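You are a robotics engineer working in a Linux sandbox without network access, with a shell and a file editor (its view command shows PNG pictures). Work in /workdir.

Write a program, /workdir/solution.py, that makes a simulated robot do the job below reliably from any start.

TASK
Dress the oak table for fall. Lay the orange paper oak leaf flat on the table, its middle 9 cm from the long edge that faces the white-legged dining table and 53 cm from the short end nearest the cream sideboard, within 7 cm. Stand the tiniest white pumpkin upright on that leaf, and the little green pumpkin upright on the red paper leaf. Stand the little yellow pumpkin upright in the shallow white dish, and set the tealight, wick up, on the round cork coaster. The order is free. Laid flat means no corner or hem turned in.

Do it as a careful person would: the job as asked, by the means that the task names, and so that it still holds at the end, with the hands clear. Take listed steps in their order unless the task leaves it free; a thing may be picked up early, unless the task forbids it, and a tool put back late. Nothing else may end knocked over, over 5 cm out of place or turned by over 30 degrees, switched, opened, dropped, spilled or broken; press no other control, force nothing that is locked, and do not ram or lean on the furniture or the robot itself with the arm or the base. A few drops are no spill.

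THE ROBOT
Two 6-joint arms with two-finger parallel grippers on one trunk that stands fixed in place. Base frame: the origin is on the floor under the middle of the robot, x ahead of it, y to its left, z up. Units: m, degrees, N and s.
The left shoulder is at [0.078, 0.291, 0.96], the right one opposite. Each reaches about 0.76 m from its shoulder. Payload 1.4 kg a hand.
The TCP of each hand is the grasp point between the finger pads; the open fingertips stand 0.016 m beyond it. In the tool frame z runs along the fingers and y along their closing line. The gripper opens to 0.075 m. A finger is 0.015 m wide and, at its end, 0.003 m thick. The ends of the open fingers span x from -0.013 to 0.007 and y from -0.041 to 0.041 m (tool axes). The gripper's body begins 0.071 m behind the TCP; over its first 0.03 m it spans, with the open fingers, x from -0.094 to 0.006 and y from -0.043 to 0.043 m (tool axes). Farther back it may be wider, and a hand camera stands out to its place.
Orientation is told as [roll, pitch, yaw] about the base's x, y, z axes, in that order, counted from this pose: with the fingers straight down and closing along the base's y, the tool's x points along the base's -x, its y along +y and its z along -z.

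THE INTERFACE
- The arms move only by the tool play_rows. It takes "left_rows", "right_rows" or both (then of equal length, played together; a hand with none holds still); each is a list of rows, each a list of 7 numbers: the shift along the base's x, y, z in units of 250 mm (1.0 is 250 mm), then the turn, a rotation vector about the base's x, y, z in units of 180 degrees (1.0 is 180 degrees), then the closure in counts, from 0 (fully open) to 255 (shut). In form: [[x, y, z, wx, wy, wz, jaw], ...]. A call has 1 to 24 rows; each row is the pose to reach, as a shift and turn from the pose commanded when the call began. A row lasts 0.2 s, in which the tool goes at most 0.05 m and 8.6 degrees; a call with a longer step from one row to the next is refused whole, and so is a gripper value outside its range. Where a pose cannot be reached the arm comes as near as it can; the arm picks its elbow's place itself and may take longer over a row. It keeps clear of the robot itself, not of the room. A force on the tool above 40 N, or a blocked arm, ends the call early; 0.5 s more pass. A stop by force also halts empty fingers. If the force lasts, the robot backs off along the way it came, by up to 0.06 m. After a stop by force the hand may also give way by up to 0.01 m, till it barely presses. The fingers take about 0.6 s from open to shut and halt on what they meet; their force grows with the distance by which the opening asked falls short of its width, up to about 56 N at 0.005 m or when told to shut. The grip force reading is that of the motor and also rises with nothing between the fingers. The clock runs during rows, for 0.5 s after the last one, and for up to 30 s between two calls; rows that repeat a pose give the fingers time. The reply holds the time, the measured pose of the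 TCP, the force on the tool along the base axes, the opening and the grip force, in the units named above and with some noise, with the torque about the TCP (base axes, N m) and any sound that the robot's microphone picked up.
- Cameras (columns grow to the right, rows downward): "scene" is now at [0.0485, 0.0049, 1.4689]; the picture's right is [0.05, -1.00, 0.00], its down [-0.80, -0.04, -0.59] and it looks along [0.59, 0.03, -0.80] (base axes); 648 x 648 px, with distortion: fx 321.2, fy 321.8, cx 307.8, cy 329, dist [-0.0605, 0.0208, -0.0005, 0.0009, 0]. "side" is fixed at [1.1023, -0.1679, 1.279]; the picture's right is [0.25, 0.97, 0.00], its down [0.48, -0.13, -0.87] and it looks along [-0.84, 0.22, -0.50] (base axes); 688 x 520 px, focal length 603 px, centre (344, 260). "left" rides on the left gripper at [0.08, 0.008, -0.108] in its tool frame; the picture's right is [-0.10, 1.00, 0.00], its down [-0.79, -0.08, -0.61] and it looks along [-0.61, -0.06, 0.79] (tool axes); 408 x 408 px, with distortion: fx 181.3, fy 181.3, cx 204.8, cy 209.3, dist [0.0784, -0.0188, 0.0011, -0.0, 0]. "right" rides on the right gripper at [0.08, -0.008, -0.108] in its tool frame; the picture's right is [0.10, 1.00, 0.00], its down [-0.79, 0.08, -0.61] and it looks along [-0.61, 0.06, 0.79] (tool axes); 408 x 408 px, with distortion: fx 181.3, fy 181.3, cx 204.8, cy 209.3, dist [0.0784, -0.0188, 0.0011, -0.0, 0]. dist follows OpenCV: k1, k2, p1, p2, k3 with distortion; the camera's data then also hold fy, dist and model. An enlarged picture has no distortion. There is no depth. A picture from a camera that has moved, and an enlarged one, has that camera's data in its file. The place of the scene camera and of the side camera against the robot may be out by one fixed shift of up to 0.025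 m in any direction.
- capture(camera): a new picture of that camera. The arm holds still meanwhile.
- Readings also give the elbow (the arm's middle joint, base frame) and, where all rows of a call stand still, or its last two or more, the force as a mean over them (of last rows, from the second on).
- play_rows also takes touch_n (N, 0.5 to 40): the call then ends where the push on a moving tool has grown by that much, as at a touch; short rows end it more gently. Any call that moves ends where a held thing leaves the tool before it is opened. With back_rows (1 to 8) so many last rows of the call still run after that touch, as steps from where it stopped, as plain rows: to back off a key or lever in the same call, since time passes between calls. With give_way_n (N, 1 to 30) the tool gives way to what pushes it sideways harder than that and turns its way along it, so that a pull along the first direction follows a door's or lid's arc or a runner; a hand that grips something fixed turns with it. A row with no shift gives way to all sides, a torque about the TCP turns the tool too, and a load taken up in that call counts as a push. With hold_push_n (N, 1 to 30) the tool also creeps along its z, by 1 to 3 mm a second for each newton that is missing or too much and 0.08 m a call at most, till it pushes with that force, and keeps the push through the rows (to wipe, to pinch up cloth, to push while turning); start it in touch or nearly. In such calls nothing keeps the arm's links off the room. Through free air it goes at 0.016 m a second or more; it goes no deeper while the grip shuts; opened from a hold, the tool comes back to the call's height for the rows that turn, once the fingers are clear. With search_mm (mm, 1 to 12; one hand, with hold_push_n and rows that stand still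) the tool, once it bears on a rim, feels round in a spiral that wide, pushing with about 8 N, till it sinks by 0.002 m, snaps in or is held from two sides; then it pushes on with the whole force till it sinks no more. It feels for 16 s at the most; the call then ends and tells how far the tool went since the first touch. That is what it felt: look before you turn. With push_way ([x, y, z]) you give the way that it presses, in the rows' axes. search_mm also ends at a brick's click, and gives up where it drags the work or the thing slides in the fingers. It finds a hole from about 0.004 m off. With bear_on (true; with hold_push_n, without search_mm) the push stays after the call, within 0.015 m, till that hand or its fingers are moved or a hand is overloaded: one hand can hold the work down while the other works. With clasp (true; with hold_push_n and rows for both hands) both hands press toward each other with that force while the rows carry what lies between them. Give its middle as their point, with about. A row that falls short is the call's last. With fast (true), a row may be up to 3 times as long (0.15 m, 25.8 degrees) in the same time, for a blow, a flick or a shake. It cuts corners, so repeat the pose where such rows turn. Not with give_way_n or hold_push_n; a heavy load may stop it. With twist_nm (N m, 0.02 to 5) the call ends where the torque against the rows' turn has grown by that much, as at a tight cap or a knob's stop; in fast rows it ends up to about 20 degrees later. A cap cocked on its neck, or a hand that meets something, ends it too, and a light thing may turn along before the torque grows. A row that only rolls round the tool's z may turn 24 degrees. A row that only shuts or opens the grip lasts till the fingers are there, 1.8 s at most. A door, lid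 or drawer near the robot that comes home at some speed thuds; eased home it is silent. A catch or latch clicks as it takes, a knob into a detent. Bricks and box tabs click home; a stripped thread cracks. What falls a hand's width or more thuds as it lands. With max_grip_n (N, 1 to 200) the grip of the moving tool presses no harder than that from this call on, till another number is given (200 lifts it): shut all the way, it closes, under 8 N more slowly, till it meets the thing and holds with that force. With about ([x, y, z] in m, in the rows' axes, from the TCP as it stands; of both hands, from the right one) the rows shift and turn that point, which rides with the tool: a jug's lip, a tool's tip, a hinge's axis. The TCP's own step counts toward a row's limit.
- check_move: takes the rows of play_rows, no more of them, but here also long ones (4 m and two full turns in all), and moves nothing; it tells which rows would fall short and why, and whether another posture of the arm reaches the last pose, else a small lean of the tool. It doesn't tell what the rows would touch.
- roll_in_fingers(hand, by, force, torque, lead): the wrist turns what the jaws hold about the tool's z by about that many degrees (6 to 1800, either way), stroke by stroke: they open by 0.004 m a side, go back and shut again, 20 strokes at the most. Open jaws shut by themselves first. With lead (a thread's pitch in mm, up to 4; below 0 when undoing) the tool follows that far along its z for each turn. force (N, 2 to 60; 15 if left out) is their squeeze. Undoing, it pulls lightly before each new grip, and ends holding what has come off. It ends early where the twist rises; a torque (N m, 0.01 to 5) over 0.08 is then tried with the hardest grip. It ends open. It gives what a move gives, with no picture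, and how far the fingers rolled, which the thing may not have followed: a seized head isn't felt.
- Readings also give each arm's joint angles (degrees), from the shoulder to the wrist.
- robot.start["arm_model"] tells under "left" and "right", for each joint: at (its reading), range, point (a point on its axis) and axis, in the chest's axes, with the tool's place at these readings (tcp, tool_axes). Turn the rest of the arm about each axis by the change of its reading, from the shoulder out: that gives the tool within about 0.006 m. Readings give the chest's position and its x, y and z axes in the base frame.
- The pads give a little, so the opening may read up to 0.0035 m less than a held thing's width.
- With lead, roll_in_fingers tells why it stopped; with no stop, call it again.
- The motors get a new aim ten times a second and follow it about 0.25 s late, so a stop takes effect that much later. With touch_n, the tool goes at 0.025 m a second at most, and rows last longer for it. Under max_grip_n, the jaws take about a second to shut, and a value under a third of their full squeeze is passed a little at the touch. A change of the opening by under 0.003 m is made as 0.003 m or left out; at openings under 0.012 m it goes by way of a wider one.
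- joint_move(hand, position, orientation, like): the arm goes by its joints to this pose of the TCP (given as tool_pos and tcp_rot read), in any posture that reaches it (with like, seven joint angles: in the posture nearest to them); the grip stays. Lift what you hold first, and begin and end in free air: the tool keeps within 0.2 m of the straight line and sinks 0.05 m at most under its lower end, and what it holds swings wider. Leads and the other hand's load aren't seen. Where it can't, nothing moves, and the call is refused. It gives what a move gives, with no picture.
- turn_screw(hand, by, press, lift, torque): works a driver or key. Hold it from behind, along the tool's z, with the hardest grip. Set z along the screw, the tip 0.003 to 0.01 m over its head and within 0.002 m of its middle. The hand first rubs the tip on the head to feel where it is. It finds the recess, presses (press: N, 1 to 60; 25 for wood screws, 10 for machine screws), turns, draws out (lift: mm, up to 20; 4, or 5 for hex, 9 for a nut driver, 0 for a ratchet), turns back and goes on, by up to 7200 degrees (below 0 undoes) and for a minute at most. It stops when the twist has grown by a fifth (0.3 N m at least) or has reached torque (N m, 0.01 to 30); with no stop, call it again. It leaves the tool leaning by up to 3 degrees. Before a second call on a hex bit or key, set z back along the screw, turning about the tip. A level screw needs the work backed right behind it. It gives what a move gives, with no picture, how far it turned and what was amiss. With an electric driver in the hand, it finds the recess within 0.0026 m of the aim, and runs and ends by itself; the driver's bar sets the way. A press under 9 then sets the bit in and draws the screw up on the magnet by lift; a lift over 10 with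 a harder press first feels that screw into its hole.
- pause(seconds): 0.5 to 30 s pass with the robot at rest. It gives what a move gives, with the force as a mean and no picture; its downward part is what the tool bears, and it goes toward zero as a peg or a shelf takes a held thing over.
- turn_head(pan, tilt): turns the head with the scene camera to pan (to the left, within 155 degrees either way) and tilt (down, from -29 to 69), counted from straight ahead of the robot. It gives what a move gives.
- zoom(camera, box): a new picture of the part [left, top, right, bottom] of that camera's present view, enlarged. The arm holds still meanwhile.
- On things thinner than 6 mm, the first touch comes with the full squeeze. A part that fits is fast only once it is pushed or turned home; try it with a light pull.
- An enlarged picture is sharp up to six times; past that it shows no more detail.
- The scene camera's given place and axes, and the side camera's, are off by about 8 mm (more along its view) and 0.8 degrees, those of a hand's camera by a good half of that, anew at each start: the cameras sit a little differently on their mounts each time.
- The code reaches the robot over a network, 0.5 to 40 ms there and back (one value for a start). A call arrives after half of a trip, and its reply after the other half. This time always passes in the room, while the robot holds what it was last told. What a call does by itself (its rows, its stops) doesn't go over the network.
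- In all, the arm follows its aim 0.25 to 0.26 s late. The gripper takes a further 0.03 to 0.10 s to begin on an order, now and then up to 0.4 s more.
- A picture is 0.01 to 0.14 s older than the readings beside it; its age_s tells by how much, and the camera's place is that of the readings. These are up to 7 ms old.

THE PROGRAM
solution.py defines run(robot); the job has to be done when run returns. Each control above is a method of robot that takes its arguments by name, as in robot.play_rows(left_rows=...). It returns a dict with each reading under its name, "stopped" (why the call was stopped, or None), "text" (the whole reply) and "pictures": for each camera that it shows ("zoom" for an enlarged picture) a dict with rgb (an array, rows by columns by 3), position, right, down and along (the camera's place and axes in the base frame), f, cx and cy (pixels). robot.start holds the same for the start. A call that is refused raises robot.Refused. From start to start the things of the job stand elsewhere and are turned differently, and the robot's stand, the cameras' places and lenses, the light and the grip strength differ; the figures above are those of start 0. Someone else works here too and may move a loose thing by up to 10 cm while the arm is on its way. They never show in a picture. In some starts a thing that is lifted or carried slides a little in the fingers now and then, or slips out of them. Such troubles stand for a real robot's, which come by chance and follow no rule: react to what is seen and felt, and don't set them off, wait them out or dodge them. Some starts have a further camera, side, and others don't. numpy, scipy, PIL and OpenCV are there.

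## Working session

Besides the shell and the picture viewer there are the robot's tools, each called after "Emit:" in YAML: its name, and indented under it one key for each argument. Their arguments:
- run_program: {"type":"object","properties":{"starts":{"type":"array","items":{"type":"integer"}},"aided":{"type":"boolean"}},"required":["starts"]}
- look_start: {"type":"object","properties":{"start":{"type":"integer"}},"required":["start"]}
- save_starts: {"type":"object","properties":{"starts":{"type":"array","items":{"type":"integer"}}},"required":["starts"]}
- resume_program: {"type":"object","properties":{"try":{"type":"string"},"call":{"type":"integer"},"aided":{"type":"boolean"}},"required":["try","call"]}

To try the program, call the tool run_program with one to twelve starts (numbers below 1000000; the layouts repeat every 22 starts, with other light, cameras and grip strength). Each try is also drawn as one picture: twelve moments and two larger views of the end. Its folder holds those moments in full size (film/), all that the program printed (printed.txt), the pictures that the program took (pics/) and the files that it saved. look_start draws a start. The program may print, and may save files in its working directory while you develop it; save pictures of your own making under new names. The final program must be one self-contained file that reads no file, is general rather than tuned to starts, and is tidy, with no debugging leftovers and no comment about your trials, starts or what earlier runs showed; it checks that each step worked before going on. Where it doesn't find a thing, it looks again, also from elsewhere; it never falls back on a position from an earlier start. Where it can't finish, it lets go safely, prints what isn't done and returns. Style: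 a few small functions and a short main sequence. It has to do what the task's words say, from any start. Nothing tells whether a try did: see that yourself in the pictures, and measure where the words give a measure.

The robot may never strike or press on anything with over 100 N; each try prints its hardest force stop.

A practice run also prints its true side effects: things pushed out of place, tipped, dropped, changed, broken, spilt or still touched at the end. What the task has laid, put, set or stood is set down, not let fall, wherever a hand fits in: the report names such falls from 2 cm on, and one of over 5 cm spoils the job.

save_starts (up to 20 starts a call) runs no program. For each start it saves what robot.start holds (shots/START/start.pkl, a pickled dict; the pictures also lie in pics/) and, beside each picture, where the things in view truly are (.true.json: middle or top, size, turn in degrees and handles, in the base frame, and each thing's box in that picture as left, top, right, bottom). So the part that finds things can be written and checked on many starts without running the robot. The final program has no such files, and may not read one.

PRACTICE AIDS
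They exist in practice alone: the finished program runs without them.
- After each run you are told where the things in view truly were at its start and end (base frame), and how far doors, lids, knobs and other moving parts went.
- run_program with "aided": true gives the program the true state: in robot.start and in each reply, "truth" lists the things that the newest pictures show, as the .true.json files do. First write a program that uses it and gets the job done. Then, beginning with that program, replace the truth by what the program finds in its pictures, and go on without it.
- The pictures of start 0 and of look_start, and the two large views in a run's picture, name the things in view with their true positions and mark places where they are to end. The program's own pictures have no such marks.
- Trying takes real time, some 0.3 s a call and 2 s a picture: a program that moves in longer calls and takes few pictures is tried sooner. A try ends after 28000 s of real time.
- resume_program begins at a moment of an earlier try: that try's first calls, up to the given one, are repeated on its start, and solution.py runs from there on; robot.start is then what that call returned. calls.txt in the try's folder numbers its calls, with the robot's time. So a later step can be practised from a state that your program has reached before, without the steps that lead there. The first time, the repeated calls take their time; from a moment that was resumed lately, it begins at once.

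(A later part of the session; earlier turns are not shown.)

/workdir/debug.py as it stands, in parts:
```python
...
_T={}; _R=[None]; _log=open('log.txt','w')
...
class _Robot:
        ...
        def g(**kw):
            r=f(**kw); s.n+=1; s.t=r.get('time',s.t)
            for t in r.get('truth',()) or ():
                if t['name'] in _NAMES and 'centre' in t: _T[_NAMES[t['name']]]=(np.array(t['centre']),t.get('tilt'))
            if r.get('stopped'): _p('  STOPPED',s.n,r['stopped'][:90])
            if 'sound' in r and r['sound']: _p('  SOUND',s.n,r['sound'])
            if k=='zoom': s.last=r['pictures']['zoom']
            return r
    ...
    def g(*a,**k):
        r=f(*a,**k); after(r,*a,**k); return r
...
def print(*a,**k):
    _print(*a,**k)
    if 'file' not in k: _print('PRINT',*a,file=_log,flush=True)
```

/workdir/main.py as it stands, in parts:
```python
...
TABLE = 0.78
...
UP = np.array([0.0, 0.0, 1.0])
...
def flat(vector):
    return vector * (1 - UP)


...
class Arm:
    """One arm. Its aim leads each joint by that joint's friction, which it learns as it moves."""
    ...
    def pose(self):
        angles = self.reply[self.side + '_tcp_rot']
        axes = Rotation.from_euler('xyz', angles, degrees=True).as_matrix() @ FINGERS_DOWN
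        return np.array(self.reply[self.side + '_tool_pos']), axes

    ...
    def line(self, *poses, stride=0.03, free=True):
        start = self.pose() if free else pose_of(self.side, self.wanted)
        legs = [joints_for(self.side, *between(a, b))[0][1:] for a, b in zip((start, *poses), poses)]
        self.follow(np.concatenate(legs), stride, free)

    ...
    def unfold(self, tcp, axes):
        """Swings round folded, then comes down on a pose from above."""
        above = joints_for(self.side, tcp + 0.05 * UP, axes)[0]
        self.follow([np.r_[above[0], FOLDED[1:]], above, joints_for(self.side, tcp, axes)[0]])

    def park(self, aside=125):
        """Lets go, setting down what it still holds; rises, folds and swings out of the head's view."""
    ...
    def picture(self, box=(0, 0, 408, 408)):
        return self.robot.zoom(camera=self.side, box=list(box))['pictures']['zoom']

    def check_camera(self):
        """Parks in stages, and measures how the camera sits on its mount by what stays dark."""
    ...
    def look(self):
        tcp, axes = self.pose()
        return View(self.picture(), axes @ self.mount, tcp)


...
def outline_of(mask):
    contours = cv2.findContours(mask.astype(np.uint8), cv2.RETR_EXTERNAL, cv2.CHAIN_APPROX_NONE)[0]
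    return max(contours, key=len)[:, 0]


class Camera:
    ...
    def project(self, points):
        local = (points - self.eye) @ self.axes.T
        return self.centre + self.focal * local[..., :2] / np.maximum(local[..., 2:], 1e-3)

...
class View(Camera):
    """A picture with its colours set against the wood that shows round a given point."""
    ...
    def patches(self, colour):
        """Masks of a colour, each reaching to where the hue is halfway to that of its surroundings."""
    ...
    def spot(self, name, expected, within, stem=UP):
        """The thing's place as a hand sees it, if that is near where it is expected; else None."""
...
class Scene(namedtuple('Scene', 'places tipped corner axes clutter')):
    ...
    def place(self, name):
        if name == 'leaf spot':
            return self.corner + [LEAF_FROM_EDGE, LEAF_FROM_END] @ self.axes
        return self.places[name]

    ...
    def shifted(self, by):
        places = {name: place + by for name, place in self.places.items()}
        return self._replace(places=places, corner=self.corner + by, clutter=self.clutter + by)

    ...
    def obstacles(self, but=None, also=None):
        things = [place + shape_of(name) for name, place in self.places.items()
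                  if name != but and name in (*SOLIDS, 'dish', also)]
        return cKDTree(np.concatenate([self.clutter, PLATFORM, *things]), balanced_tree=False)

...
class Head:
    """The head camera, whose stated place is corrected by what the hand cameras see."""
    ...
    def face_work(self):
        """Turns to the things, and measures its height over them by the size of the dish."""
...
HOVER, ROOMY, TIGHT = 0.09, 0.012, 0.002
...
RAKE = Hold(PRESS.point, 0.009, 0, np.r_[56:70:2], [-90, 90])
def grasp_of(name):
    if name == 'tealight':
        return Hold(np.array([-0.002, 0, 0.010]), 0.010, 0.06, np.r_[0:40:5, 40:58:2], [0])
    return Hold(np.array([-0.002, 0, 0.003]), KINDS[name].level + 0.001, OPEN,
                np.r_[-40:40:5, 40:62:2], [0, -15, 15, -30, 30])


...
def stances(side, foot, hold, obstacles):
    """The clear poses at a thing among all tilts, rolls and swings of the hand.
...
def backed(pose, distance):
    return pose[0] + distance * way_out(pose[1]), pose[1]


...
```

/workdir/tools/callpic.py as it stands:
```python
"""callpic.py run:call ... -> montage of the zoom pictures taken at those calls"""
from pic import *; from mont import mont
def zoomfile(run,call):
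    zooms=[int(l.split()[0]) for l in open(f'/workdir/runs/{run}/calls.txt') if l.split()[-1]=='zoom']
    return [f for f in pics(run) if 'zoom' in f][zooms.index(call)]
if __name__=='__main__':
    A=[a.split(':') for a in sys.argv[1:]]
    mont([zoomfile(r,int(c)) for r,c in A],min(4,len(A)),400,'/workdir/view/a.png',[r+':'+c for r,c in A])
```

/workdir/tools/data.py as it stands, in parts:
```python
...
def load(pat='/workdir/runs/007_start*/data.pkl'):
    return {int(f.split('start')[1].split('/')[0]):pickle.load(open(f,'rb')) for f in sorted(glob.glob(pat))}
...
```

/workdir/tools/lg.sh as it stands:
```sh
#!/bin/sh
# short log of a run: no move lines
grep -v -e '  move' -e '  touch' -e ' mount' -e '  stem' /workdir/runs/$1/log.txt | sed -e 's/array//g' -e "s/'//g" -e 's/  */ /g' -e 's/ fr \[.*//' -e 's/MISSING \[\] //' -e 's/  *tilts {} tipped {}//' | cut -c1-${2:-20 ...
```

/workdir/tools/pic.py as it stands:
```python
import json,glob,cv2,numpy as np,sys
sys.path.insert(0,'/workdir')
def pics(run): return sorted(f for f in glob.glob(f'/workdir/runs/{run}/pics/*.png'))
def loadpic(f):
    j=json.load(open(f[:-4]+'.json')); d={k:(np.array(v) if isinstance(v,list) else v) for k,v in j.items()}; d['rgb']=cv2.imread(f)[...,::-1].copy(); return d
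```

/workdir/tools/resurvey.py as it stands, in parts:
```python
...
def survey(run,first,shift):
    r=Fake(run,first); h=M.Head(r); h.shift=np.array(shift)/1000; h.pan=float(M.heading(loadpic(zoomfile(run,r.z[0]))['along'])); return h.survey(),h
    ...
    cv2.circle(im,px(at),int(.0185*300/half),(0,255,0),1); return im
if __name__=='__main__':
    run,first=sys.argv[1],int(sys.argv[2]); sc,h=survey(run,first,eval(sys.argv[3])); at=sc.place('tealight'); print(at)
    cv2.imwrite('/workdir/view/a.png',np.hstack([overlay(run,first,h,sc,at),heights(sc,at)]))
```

View /workdir/view/a.png

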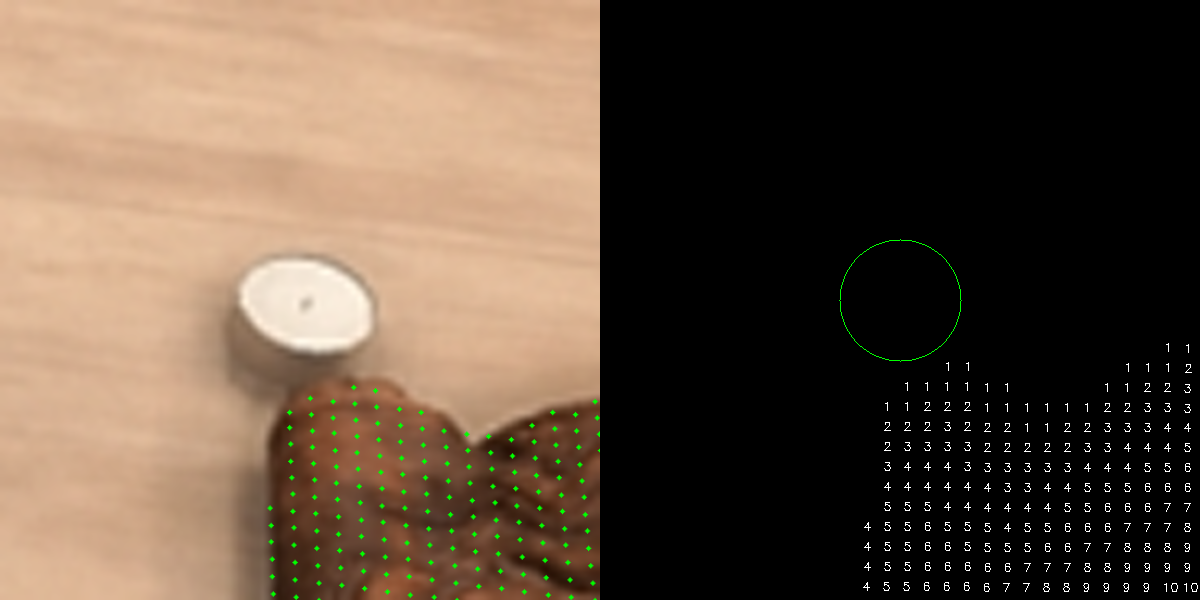

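```bash
cd /workdir; for r in 47 60 62; do echo == $r; tools/lg.sh 023_start$r 130 | grep -v -e 'survey' -e fingers | awk '/STEP/{p=($0~/tealight/)} p' | sed 's/tealight //; s/PRINT.*/MOVED/' | head -18; done; echo == 10; tools/lg.sh 023_start10 130 | grep -v -e 'survey' -e fingers | awk '/STEP/{p=($0~/tealight|green/)} p' | sed 's/tealight //; s/PRINT.*/MOVED/' | head -26
```

```text
== 47
[45 54s] STEP carry right room 18 tilt 46 roll 0 from [690.3 -99. 796. ] to [ 595.5 -106.7 780. ]
[48 67s] spot (([ 13.8, -17.5, -14.3]), dz -13.8, vs true, ([ 8., -11.])) q [0.96]
[50 69s] spot None q [0.79]
MOVED
[61 84s] STEP rake right room 3 tilt 56 roll -90 from [ 705.3 -148.2 798.4] to [ 712.3 -143. 780.4]
[64 96s] spot (([ 13.8, -18.5, -6.4]), dz -6.0, vs true, ([ 7., -10.])) q [1.0]
[66 98s] spot (([ 5.9, 9.6, -3.2]), dz -9.2, vs true, ([13., -0.])) q [0.96]
[68 99s] spot (([ -2.6, -0.6, -24.3]), dz -33.5, vs true, ([11., -1.])) q [0.92]
[137 214s] STEP rake right room 2 tilt 58 roll -90 from [ 722.1 -150.7 797.9] to [ 729.5 -145.7 780.5]
[140 227s] spot (([ 6.6, -15. , -5.4]), dz -4.9, vs true, ([ 6., -10.])) q [1.0]
[142 228s] spot (([ 8.9, 10. , -5.6]), dz -10.5, vs true, ([15., -0.])) q [0.88]
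MOVED
[214 340s] STEP rake right room 3 tilt 58 roll -90 from [ 720.1 -160.4 798. ] to [ 727.5 -155.5 780.5]
[217 353s] spot (([ 9.2, -2.4, -7.6]), dz -7.0, vs true, ([ 7., -8.])) q [1.0]
[219 355s] spot (([ 8. , 6.7, -2.4]), dz -9.5, vs true, ([15., -1.])) q [0.92]
MOVED
[264 421s] STEP rake right room 5 tilt 56 roll -90 from [ 714.9 -150.9 798.4] to [ 722. -145.8 780.5]
[267 433s] spot (([ 15.2, -12.9, -4.6]), dz -4.1, vs true, ([ 7., -8.])) q [1.0]
== 60
[45 54s] STEP carry right room 21 tilt 40 roll 0 from [ 595.6 -123. 797. ] to [606.9 46.9 786. ]
[48 65s] spot (([ 9. , -5.1, -29. ]), dz -28.4, vs true, ([ 5., -8.])) q [1.0]
[50 67s] spot None q [0.96]
MOVED
[61 82s] STEP carry left room 13 tilt 46 roll 0 from [ 554.6 -146. 796.2] to [607.1 46.9 786. ]
[64 94s] spot (([-1.6, 3. , 12. ]), dz 12.8, vs true, ([-7., 1.])) q [0.67]
[66 96s] spot None q [0.58]
MOVED
[78 112s] STEP carry left room 13 tilt 46 roll 0 from [ 554.9 -146.1 796.2] to [607. 46.9 786. ]
[81 124s] spot (([-4.7, 2.6, 13.5]), dz 14.1, vs true, ([-9., 1.])) q [0.62]
[83 126s] spot None q [0.42]
[91 133s] felt True z 803.6
[104 147s] felt True z 807.2
== 62
[45 54s] STEP carry right room 20 tilt 46 roll 0 from [ 657.2 -117.6 796.4] to [658.7 -10. 786. ]
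[48 65s] spot (([ 4.6, 7.2, -19. ]), dz -18.1, vs true, ([ 5., -3.])) q [1.0]
[50 67s] spot None q [0.62]
MOVED
[61 82s] STEP rake right room 15 tilt 62 roll 90 from [ 730.6 -113.9 796.8] to [ 712.8 -117.1 780.3]
[65 96s] spot (([ 9.8, 3.8, -23.3]), dz -23.1, vs true, ([ 9., -6.])) q [1.0]
[67 97s] spot (([ 8.3, -0.4, 3. ]), dz -20.1, vs true, ([18., -6.])) q [0.88]
[69 98s] spot (([-11. , 5.6, 7.2]), dz -12.9, vs true, ([ 7., -1.])) q [0.88]
[86 125s] STEP carry right room 3 tilt 50 roll 0 from [ 723.9 -112. 795.6] to [665.8 -1. 786. ]
[89 136s] spot (([ -1.7, -2.3, -17.3]), dz -16.6, vs true, ([ 6., -3.])) q [1.0]
[91 138s] spot None q [0.04]
[95 142s] felt True z 782.1
[106 154s] felt True z 798.0
== 10
[49 61s] STEP rake left room 5 tilt 66 roll -90 from [750.8 3. 796.1] to [758.5 2.9 780.6]
[53 75s] spot (([ 2.1, -8.3, -12. ]), dz -11.4, vs true, ([1., 2.])) q [0.83]
[55 77s] spot (([-2.7, -6.2, 2.1]), dz -9.3, vs true, ([-1., -4.])) q [0.83]
[57 78s] spot (([ 1.5, -1.9, -0.3]), dz -9.6, vs true, ([ 0., -6.])) q [0.75]
[95 148s] STEP rake right room 4 tilt 66 roll 90 from [751.9 -22.4 796.1] to [760.1 -22.4 780.6]
[99 161s] spot (([-26.6, 11.4, 33.8]), dz 34.4, vs true, ([-27., 6.])) q [0.62]
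MOVED
[113 180s] STEP carry green pumpkin left room 24 tilt 15 roll 0 from [531.8 167.2 808.2] to [451.2 325.3 780. ]
[116 196s] spot green pumpkin (([26.4, -0.3, -6.5]), dz -7.7, vs true, ([-2., 6.])) q [1.0]
[118 198s] spot green pumpkin None q [0.88]
MOVED
[129 212s] STEP carry green pumpkin left room 24 tilt 20 roll 0 from [532.5 113.3 807.9] to [451.1 325.3 780. ]
[132 229s] spot green pumpkin (([27. , -0.9, -9. ]), dz -10.2, vs true, ([-2., 5.])) q [1.0]
[134 231s] spot green pumpkin (([1.8, 0.2, 4.5]), dz -5.8, vs true, ([0., 6.])) q [1.0]
MOVED
[145 246s] STEP carry green pumpkin left room 24 tilt 20 roll 0 from [561.3 112.6 808. ] to [480.1 324.2 780. ]
[148 261s] spot green pumpkin (([-2.6, -0.8, -7.4]), dz -8.6, vs true, ([-3., 5.])) q [1.0]
[150 263s] spot green pumpkin (([ 1.4, -2.1, 2.3]), dz -6.3, vs true, ([-1., 3.])) q [1.0]
[152 264s] spot green pumpkin (([ 0.8, -0.1, 1. ]), dz -5.3, vs true, ([-0., 3.])) q [1.0]
[164 278s] felt True z 803.8
[228 381s] STEP rake left room 4 tilt 68 roll -90 from [746.1 -0.3 795.4] to [754. -0.5 780.4]
[232 395s] spot (([ 6.6, -3.8, -11.9]), dz -11.5, vs true, ([1., 3.])) q [0.79]
[234 397s] spot (([-1.1, -3.9, 2. ]), dz -9.5, vs true, ([ 0., -1.])) q [0.75]
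[236 398s] spot (([ 1.4, -4. , -0.9]), dz -10.4, vs true, ([ 2., -5.])) q [0.62]
[274 467s] STEP rake right room 3 tilt 66 roll -90 from [755.7 -26.7 796. ] to [761.6 -21.1 780.4]
[278 481s] spot (([-11.9, 1.3, 24.5]), dz 24.9, vs true, ([-10., -3.])) q [1.0]
```

```bash
cd /workdir; awk '/^\[274 /{p=1} p' runs/023_start10/log.txt | grep -v -e stem | head -18 | sed -e 's/array//g; s/  */ /g; s/ w [0-9.]*$//' | cut -c1-150; tools/lg.sh 023_start10 130 | awk '/^\[274 /{p=1} p' | grep spot | awk 'NR%3==0' | sed 's/tealight //'; cd tools; python3 callpic.py 023_start10:278 023_start10:282 023_start47:66 023_start47:68  023_start60:64 023_start60:66 023_start62:89 023_start62:91
```

```text
[274 467s] survey shift [ 7.3 10.4 3.7] yel[-0. -3.] gre[ 1. -5.] dis[ 1. -2.] coa[ 0. -5.] oak[ 2. -6.] red[-1. -8.] whi[ 1. -5.] tea[ 2. -5.] MISSIN
[274 467s] STEP rake tealight right room 3 tilt 66 roll -90 from [755.7 -26.7 796. ] to [761.6 -21.1 780.4]
[277 481s] move z 877.8 err [-0.8 0.7 1.5] dq [0.13, -0.25, -0.08, 0.54, -0.19, 0.32] F [-5.3, -3.5, 3.5]
[278 481s] spot tealight (([-11.9, 1.3, 24.5]), 'dz 24.9', 'vs true', ([-10., -3.])) q [1.0]
[279 483s] move z 862.1 err [-1.2 -0.9 -3. ] dq [-0.03, -0.06, 0.48, -0.02, 0.06, 0.01] F [-2.1, -1.8, 2.5]
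[280 483s] spot tealight (([-1.5, -1.6, 2.3]), 'dz 27.2', 'vs true', ([-12., -5.])) q [1.0]
[281 484s] move z 847.7 err [-1.3 -0.8 -1.8] dq [0.0, -0.21, 0.5, 0.11, -0.06, 0.06] F [-7.1, -4.3, 2.3]
[282 484s] spot tealight (([ 2.4, 1.1, -4. ]), 'dz 23.2', 'vs true', ([-9., -4.])) q [0.88]
[283 485s] move z 847.3 err [0.8 0.5 0.6] dq [-0.07, 0.4, -0.9, 0.4, 0.34, 0.06] F [4.3, 2.2, 0.1]
[284 490s] touch z 810.7 err [-2.1 -0. -8. ] dq [0.01, 0.49, -0.05, 0.65, 0.28, -0.14] F [7.8, 3.6, -3.2]
[285 491s] move z 841.7 err [-1.4 -2.8 -5. ] dq [-0.2, -0.03, 0.63, 0.1, 0.17, 0.09] F [12.8, 6.8, -4.6]
[286 492s] move z 849.8 err [ 0. -0. 3.1] dq [-0.02, -0.98, 1.94, -1.66, 0.06, -0.2] F [-13.1, -6.8, 3.3]
[287 496s] touch z 814.8 err [-0.8 -0.6 -3.9] dq [-0.06, 0.2, -0.08, 0.57, 0.2, -0.25] F [8.1, 2.9, -3.0]
[288 498s] move z 844.4 err [ 0.2 -0.2 -2.3] dq [-0.05, 0.28, -0.32, 0.34, 0.12, 0.08] F [4.4, 2.2, -2.8]
[289 499s] move z 849.1 err [-0.2 0.9 2.4] dq [0.09, -0.34, 0.38, -0.34, -0.13, 0.14] F [-14.1, -6.8, 3.0]
[290 503s] touch z 814.1 err [-1.4 -0.9 -4.6] dq [-0.05, 0.15, 0.29, 0.16, 0.13, -0.12] F [7.2, 3.4, -4.5]
[291 504s] move z 841.5 err [-2.2 -0.6 -5.2] dq [0.03, 0.05, 0.53, 0.12, 0.02, 0.06] F [1.3, 0.0, -0.3]
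[292 505s] move z 849.2 err [-0.7 0.1 2.5] dq [0.02, -1.12, 2.09, -1.37, 0.04, -0.16] F [-15.8, -7.6, 2.8]
[282 484s] spot (([ 2.4, 1.1, -4. ]), dz 23.2, vs true, ([-9., -4.])) q [0.88]
[319 554s] spot (([ 1.8, 2.2, -3.8]), dz 23.1, vs true, ([-9., -6.])) q [0.79]
[356 623s] spot (([ 2.3, 4.2, -5.1]), dz 22.5, vs true, ([-9., -2.])) q [0.96]
[393 693s] spot (([ 2.9, 4.1, -4.7]), dz 22.1, vs true, ([-7., -4.])) q [0.88]
[432 764s] spot (([ 2.9, 3.5, -4.5]), dz 22.5, vs true, ([-9., -4.])) q [0.92]
[472 840s] spot (([ 2. , 2.2, -3. ]), dz 23.8, vs true, ([-9., -6.])) q [0.88]
[509 911s] spot (([ 1.5, 1. , -4.5]), dz 24.2, vs true, ([-10., -7.])) q [0.88]
[545 990s] spot yellow pumpkin (([0., 0., 0.]), dz 0.1, vs true, ([-3., 6.])) q [1.0]
```

View /workdir/view/a.png

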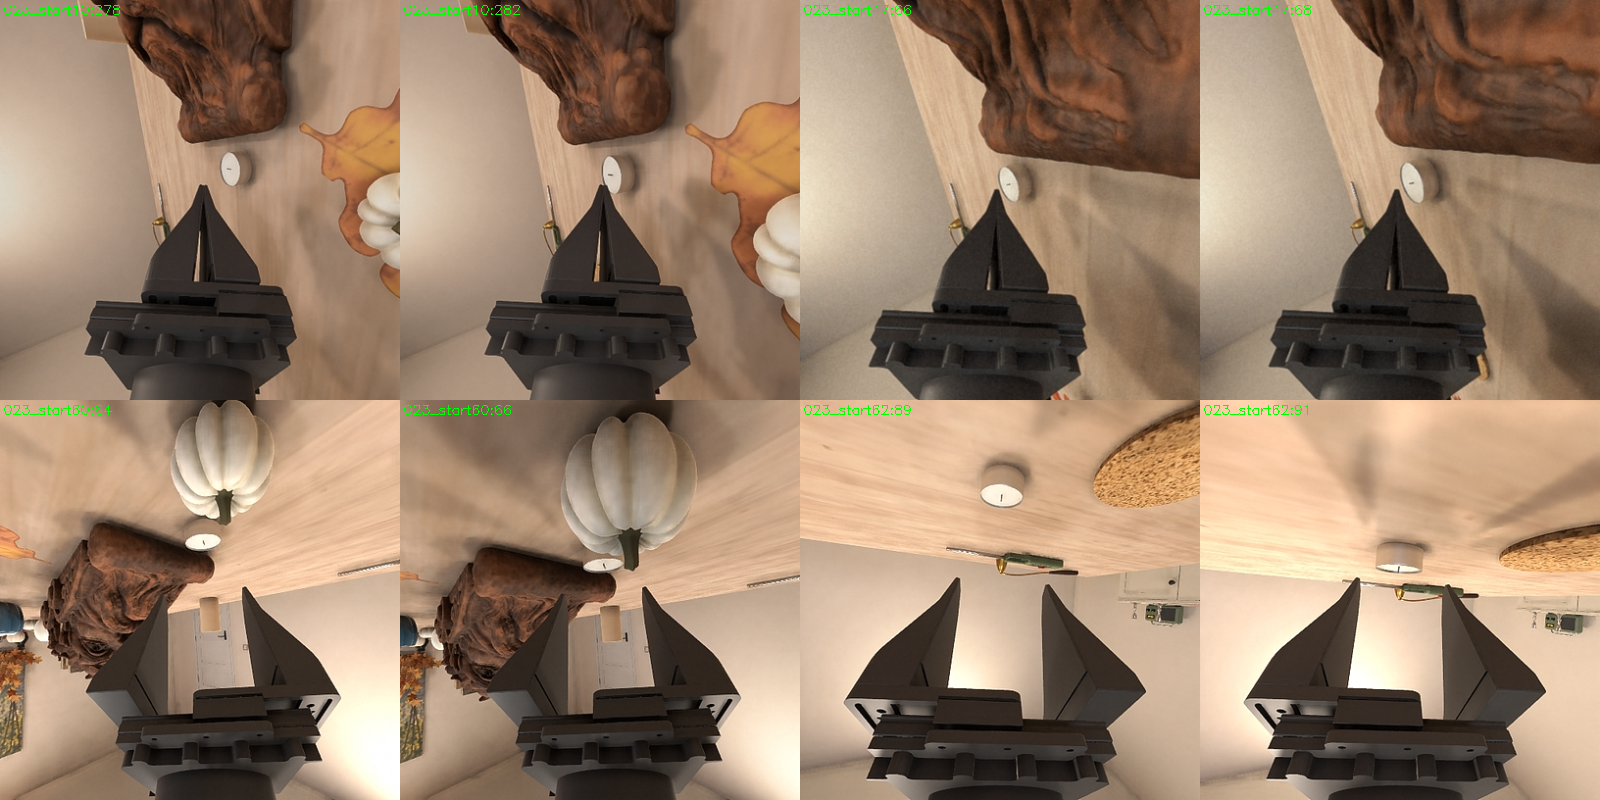

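```bash
cd /workdir
python3 - <<'EOF'
import json,glob
for t in json.load(open(glob.glob('/workdir/shots/0/pics/*scene.true.json')[0]))['things']:
    if 'tealight' in t['name']: print(t)
EOF
cat > exp_look.py <<'EOF'



def run(robot):
    robot=_R[0]=_Robot(robot); D=[]
    head=Head(robot); arm=Arm(robot,'right'); arm.check_camera(); Arm(robot,'left').park()
    head.face_work(); sc=head.survey(); T=_T['tealight'][0].copy(); T[2]=TABLE+.015; gap=np.zeros(3)
    if 'tealight' in sc.places: sc=sc.shifted(flat(T-sc.place('tealight')))
    ob=sc.obstacles(but='tealight'); g=grasp_of('tealight')
    for hold in (g._replace(tilts=[46,48,50]),g._replace(tilts=[20,30,40]),RAKE._replace(tilts=[62,64,66],rolls=[90,70]),RAKE._replace(tilts=[60,62,64,66],rolls=[-90])):
        S=stances('right',flat(T)+(TABLE+.012)*UP,hold,ob)
        if not len(S.tcp): continue
        i=S.merit.argmax(); tcp,axes=S.tcp[i]-.012*UP,S.axes[i]; arm.opening=hold.opening
        arm.unfold(*backed((tcp+gap,axes),HOVER+.02))
        for back in (HOVER+.02,HOVER,.07,.05,.035):
            arm.line(backed((tcp+gap,axes),back),stride=.015); v=arm.look(); full=robot.last
            T=_T['tealight'][0].copy(); T[2]=TABLE+.015
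            seen=v.spot('tealight',T+gap,.04)
            if seen is not None and back>.06: gap=seen-T
            px=np.clip((v.project(T+gap)-v.centre)*181.3/v.focal+206,60,348); z=arm.picture([float(x) for x in (*(px-60),*(px+60))])
            D.append(dict(full=full,zoom=z,pose=arm.pose(),mount=arm.mount,T=T,gap=gap.copy(),back=back,seen=seen))
        arm.park()
    _pickle.dump(D,open('data.pkl','wb'))
EOF
cat main.py debug.py exp_look.py > solution.py
```

```text
{'name': 'tealight', 'centre': [0.683, -0.103, 0.788], 'size': [0.038, 0.038, 0.017], 'yaw': -140.0, 'tilt': 0, 'foot_top_z': [0.78, 0.797]}
```

Emit:
run_program:
  starts: [46,60,58,65,71]
  aided: true

```text
start 46: the program ran to its end; ended at 122 s after 92 calls; force stops 0; side effects: none; picture: runs/024_start46/film.png
truly, at the start (base frame, m): paper oak leaf middle [0.424, -0.299, 0.78], its own corners [[0.509, -0.343, 0.78], [0.404, -0.233, 0.78], [0.36, -0.301, 0.78], [0.448, -0.361, 0.78]], 100% lying open; table edge near the pumpkin candle top [0.42, -0.12, 0.78], turned 180.0 degrees; tiny white pumpkin middle [0.484, 0.018, 0.806], turned -108.0 degrees; tealight middle [0.7, -0.121, 0.788], turned 154.0 degrees; coaster top [0.66, 0.05, 0.786], turned 180.0 degrees; little green pumpkin middle [0.643, 0.174, 0.813], turned -16.0 degrees; red paper leaf middle [0.615, 0.29, 0.78], its own corners [[0.708, 0.31, 0.78], [0.556, 0.325, 0.78], [0.568, 0.246, 0.78], [0.672, 0.256, 0.78]], 100% lying open; little yellow pumpkin middle [0.386, 0.342, 0.811], turned 65.0 degrees; candle dish top [0.43, 0.17, 0.786], turned 180.0 degrees; white candle dish middle [0.43, 0.17, 0.79], turned 180.0 degrees; coaster middle [0.66, 0.05, 0.783], turned 180.0 degrees
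truly, at the end (base frame, m): paper oak leaf middle [0.424, -0.299, 0.78], its own corners [[0.509, -0.343, 0.78], [0.404, -0.233, 0.78], [0.36, -0.301, 0.78], [0.448, -0.361, 0.78]], 100% lying open; table edge near the pumpkin candle top [0.42, -0.12, 0.78], turned 180.0 degrees; tiny white pumpkin middle [0.484, 0.018, 0.806], turned -108.0 degrees; tealight middle [0.7, -0.121, 0.788], turned 154.0 degrees; coaster top [0.66, 0.05, 0.786], turned 180.0 degrees; little green pumpkin middle [0.643, 0.174, 0.813], turned -16.0 degrees; red paper leaf middle [0.615, 0.29, 0.78], its own corners [[0.708, 0.31, 0.78], [0.556, 0.325, 0.78], [0.568, 0.246, 0.78], [0.672, 0.256, 0.78]], 100% lying open; little yellow pumpkin middle [0.386, 0.342, 0.811], turned 65.0 degrees; candle dish top [0.43, 0.17, 0.786], turned 180.0 degrees
truly, parts that move: lighter trigger slides from 0 (shut) to 9 (open) mm: -0 at the start, -0 to -0 on the way, -0 at the end

start 60: the program crashed; ended at 133 s after 101 calls; force stops 0; side effects: tiny pumpkin is still touched; picture: runs/024_start60/film.png
truly, at the start (base frame, m): paper oak leaf middle [0.375, -0.299, 0.78], its own corners [[0.459, -0.343, 0.78], [0.354, -0.233, 0.78], [0.31, -0.3, 0.78], [0.398, -0.361, 0.78]], 100% lying open; table edge near the pumpkin candle top [0.37, -0.12, 0.78], turned -180.0 degrees; tiny white pumpkin middle [0.506, -0.075, 0.806], turned -11.0 degrees; tealight middle [0.607, -0.119, 0.788], turned 40.0 degrees; coaster top [0.61, 0.05, 0.786], turned -180.0 degrees; little green pumpkin middle [0.64, 0.161, 0.813], turned 136.0 degrees; red paper leaf middle [0.565, 0.29, 0.78], its own corners [[0.658, 0.31, 0.78], [0.506, 0.325, 0.78], [0.518, 0.246, 0.78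], [0.622, 0.257, 0.78]], 100% lying open; little yellow pumpkin middle [0.399, 0.309, 0.811], turned -46.0 degrees; candle dish top [0.38, 0.17, 0.786], turned -180.0 degrees; white candle dish middle [0.38, 0.17, 0.79], turned -180.0 degrees; coaster middle [0.61, 0.05, 0.783], turned -180.0 degrees; brown carved bookend middle [0.554, -0.327, 0.878], turned -180.0 degrees
truly, at the end (base frame, m): paper oak leaf middle [0.375, -0.299, 0.78], its own corners [[0.459, -0.343, 0.78], [0.354, -0.233, 0.78], [0.31, -0.3, 0.78], [0.398, -0.361, 0.78]], 100% lying open; table edge near the pumpkin candle top [0.37, -0.12, 0.78], turned -180.0 degrees; tiny white pumpkin middle [0.506, -0.077, 0.807], turned -10.0 degrees; tealight middle [0.607, -0.119, 0.788], turned 40.0 degrees; coaster top [0.61, 0.05, 0.786], turned -180.0 degrees; little green pumpkin middle [0.64, 0.161, 0.813], turned 136.0 degrees; red paper leaf middle [0.565, 0.29, 0.78], its own corners [[0.658, 0.31, 0.78], [0.506, 0.325, 0.78], [0.518, 0.246, 0.78], [0.622, 0.257, 0.78]], 100% lying open; little yellow pumpkin middle [0.399, 0.309, 0.811], turned -46.0 degrees; candle dish top [0.38, 0.17, 0.786], turned -180.0 degrees; coaster middle [0.61, 0.05, 0.783], turned -180.0 degrees; brown carved bookend middle [0.554, -0.327, 0.878], turned 180.0 degrees; white candle dish middle [0.38, 0.17, 0.79], turned -180.0 degrees; thin coverless book middle [0.557, -0.461, 0.865], turned -180.0 degrees; glue-stained coverless book middle [0.559, -0.49, 0.86], turned -180.0 degrees; tall coverless book middle [0.557, -0.522, 0.864], turned -180.0 degrees; blue pumpkin lid middle [0.345, -0.48, 0.822], turned 144.0 degrees
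truly, parts that move: lighter trigger slides from 0 (shut) to 9 (open) mm: -0 at the start, -0 to -0 on the way, -0 at the end
Traceback (most recent call last):
  File "solution.py", line 1157, in run
    arm.line(backed((tcp+gap,axes),back),stride=.015); v=arm.look(); full=robot.last
    ~~~~~~~~^^^^^^^^^^^^^^^^^^^^^^^^^^^^^^^^^^^^^^^^^
  File "solution.py", line 212, in line
    self.follow(np.concatenate(legs), stride, free)
    ~~~~~~~~~~~^^^^^^^^^^^^^^^^^^^^^^^^^^^^^^^^^^^^
  File "solution.py", line 1110, in g
    r=f(*a,**k); after(r,*a,**k); return r
  File "solution.py", line 205, in follow
    raise Trouble(f'the {self.side} arm has fallen short')
<run_path>.Trouble: the right arm has fallen short

start 58: the program ran to its end; ended at 55 s after 44 calls; force stops 0; side effects: none; picture: runs/024_start58/film.png
truly, at the start (base frame, m): paper oak leaf middle [0.374, -0.399, 0.78], its own corners [[0.459, -0.443, 0.78], [0.354, -0.333, 0.78], [0.31, -0.401, 0.78], [0.398, -0.461, 0.78]], 100% lying open; table edge near the pumpkin candle top [0.37, -0.22, 0.78], turned 180.0 degrees; tiny white pumpkin middle [0.522, -0.17, 0.806], turned -167.0 degrees; tealight middle [0.699, -0.277, 0.788], turned 133.0 degrees; coaster top [0.61, -0.05, 0.786], turned 180.0 degrees; little green pumpkin middle [0.561, 0.061, 0.813], turned -19.0 degrees; red paper leaf middle [0.565, 0.19, 0.78], its own corners [[0.658, 0.21, 0.78], [0.506, 0.225, 0.78], [0.518, 0.146, 0.78], [0.622, 0.156, 0.78]], 100% lying open; little yellow pumpkin middle [0.41, 0.219, 0.811], turned -60.0 degrees; candle dish top [0.38, 0.07, 0.786], turned 180.0 degrees; white candle dish middle [0.38, 0.07, 0.79], turned 180.0 degrees; brown carved bookend middle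 [0.554, -0.428, 0.878], turned 180.0 degrees; blue pumpkin lid middle [0.345, -0.58, 0.822], turned 144.0 degrees; coaster middle [0.61, -0.05, 0.783], turned 180.0 degrees; thin coverless book middle [0.557, -0.561, 0.865], turned 180.0 degrees; glue-stained coverless book middle [0.558, -0.59, 0.86], turned 180.0 degrees
truly, at the end (base frame, m): paper oak leaf middle [0.374, -0.399, 0.78], its own corners [[0.459, -0.443, 0.78], [0.354, -0.333, 0.78], [0.31, -0.401, 0.78], [0.398, -0.461, 0.78]], 100% lying open; table edge near the pumpkin candle top [0.37, -0.22, 0.78], turned 180.0 degrees; tiny white pumpkin middle [0.522, -0.17, 0.806], turned -167.0 degrees; tealight middle [0.669, -0.362, 0.788], turned 130.0 degrees; coaster top [0.61, -0.05, 0.786], turned 180.0 degrees; little green pumpkin middle [0.561, 0.061, 0.813], turned -19.0 degrees; red paper leaf middle [0.565, 0.19, 0.78], its own corners [[0.658, 0.21, 0.78], [0.506, 0.225, 0.78], [0.518, 0.146, 0.78], [0.622, 0.156, 0.78]], 100% lying open; little yellow pumpkin middle [0.41, 0.219, 0.811], turned -60.0 degrees; candle dish top [0.38, 0.07, 0.786], turned 180.0 degrees
truly, parts that move: lighter trigger slides from 0 (shut) to 9 (open) mm: -0 at the start, -0 to -0 on the way, -0 at the end

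start 65: the program ran to its end; ended at 147 s after 112 calls; force stops 0; side effects: none; picture: runs/024_start65/film.png
truly, at the start (base frame, m): paper oak leaf middle [0.424, -0.349, 0.78], its own corners [[0.509, -0.393, 0.78], [0.404, -0.283, 0.78], [0.36, -0.351, 0.78], [0.448, -0.411, 0.78]], 100% lying open; table edge near the pumpkin candle top [0.42, -0.17, 0.78], turned 180.0 degrees; tiny white pumpkin middle [0.444, -0.092, 0.806], turned 48.0 degrees; tealight middle [0.524, -0.199, 0.788], turned -11.0 degrees; coaster top [0.66, 0.0, 0.786], turned 180.0 degrees; little green pumpkin middle [0.605, 0.121, 0.813], turned -4.0 degrees; red paper leaf middle [0.615, 0.24, 0.78], its own corners [[0.708, 0.26, 0.78], [0.556, 0.275, 0.78], [0.568, 0.196, 0.78], [0.672, 0.206, 0.78]], 100% lying open; little yellow pumpkin middle [0.458, 0.279, 0.811], turned 85.0 degrees; candle dish top [0.43, 0.12, 0.786], turned 180.0 degrees; white candle dish middle [0.43, 0.12, 0.79], turned 180.0 degrees; blue pumpkin lid middle [0.395, -0.53, 0.822], turned 144.0 degrees; brown carved bookend middle [0.604, -0.378, 0.878], turned 180.0 degrees
truly, at the end (base frame, m): paper oak leaf middle [0.424, -0.349, 0.78], its own corners [[0.509, -0.393, 0.78], [0.404, -0.283, 0.78], [0.36, -0.351, 0.78], [0.448, -0.411, 0.78]], 100% lying open; table edge near the pumpkin candle top [0.42, -0.17, 0.78], turned 180.0 degrees; tiny white pumpkin middle [0.444, -0.092, 0.806], turned 48.0 degrees; tealight middle [0.584, -0.155, 0.788], turned -10.0 degrees; coaster top [0.66, 0.0, 0.786], turned 180.0 degrees; little green pumpkin middle [0.605, 0.121, 0.813], turned -4.0 degrees; red paper leaf middle [0.615, 0.24, 0.78], its own corners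 [[0.708, 0.26, 0.78], [0.556, 0.275, 0.78], [0.568, 0.196, 0.78], [0.672, 0.206, 0.78]], 100% lying open; little yellow pumpkin middle [0.458, 0.279, 0.811], turned 85.0 degrees; candle dish top [0.43, 0.12, 0.786], turned 180.0 degrees
truly, parts that move: lighter trigger slides from 0 (shut) to 9 (open) mm: -0 at the start, -0 to -0 on the way, -0 at the end

start 71: the program ran to its end; ended at 138 s after 111 calls; force stops 0; side effects: none; picture: runs/024_start71/film.png
truly, at the start (base frame, m): paper oak leaf middle [0.424, -0.349, 0.78], its own corners [[0.509, -0.393, 0.78], [0.404, -0.283, 0.78], [0.36, -0.351, 0.78], [0.448, -0.411, 0.78]], 100% lying open; table edge near the pumpkin candle top [0.42, -0.17, 0.78], turned 180.0 degrees; tiny white pumpkin middle [0.519, -0.008, 0.806], turned 72.0 degrees; tealight middle [0.503, -0.146, 0.788], turned 138.0 degrees; coaster top [0.66, 0.0, 0.786], turned 180.0 degrees; little green pumpkin middle [0.592, 0.098, 0.813], turned -95.0 degrees; red paper leaf middle [0.615, 0.24, 0.78], its own corners [[0.708, 0.26, 0.78], [0.556, 0.275, 0.78], [0.568, 0.196, 0.78], [0.672, 0.206, 0.78]], 100% lying open; little yellow pumpkin middle [0.495, 0.259, 0.811], turned 87.0 degrees; candle dish top [0.43, 0.12, 0.786], turned 180.0 degrees; white candle dish middle [0.43, 0.12, 0.79], turned 180.0 degrees; coaster middle [0.66, 0.0, 0.783], turned 180.0 degrees; brown carved bookend middle [0.604, -0.378, 0.878], turned 180.0 degrees
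truly, at the end (base frame, m): paper oak leaf middle [0.424, -0.349, 0.78], its own corners [[0.509, -0.393, 0.78], [0.404, -0.283, 0.78], [0.36, -0.351, 0.78], [0.448, -0.411, 0.78]], 100% lying open; table edge near the pumpkin candle top [0.42, -0.17, 0.78], turned 180.0 degrees; tiny white pumpkin middle [0.519, -0.008, 0.806], turned 72.0 degrees; tealight middle [0.503, -0.146, 0.788], turned 138.0 degrees; coaster top [0.66, 0.0, 0.786], turned 180.0 degrees; little green pumpkin middle [0.592, 0.098, 0.813], turned -95.0 degrees; red paper leaf middle [0.615, 0.24, 0.78], its own corners [[0.708, 0.26, 0.78], [0.556, 0.275, 0.78], [0.568, 0.196, 0.78], [0.672, 0.206, 0.78]], 100% lying open; little yellow pumpkin middle [0.495, 0.259, 0.811], turned 87.0 degrees; candle dish top [0.43, 0.12, 0.786], turned 180.0 degrees
```

```bash
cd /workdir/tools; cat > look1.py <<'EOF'
import sys,pickle,glob,cv2,numpy as np; sys.path.insert(0,'/workdir')
import main as M
np.set_printoptions(precision=1,suppress=True,linewidth=200)
def data(): return {f.split('start')[1][:2]:pickle.load(open(f,'rb')) for f in sorted(glob.glob('/workdir/runs/024*/data.pkl'))}
def view(d,k='zoom'): return M.View(d[k],d['pose'][1]@d['mount'],d['pose'][0])
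if __name__=='__main__':
    ims=[]
    for s,D in data().items():
        print(s,len(D),D[0]['zoom']['rgb'].shape,D[0]['zoom']['f'],D[0]['full']['f'])
        for d in D:
            if d['back'] not in (.09,.035): continue
            v=view(d); im=d['zoom']['rgb'][...,::-1].copy()
            for p in v.patches('white'):
                e=M.outline_of(p); im[e[:,1],e[:,0]]=(0,0,255)
            c=np.clip(v.project(d['T']+d['gap']).astype(int),100,308); im=im[c[1]-100:c[1]+100,c[0]-100:c[0]+100].copy()
            cv2.putText(im,f"{s} {d['back']}",(3,12),0,.4,(0,255,0)); ims.append(im)
    ims+=[ims[0]*0]*(-len(ims)%8)
    cv2.imwrite('/workdir/view/a.png',np.vstack([np.hstack(ims[i:i+8]) for i in range(0,len(ims),8)]))
EOF
python3 look1.py
```

```text
46 15 (408, 408, 3) 622.0 192.9
58 5 (408, 408, 3) 622.0 192.9
65 20 (408, 408, 3) 622.0 192.9
71 20 (408, 408, 3) 622.8 192.9
```

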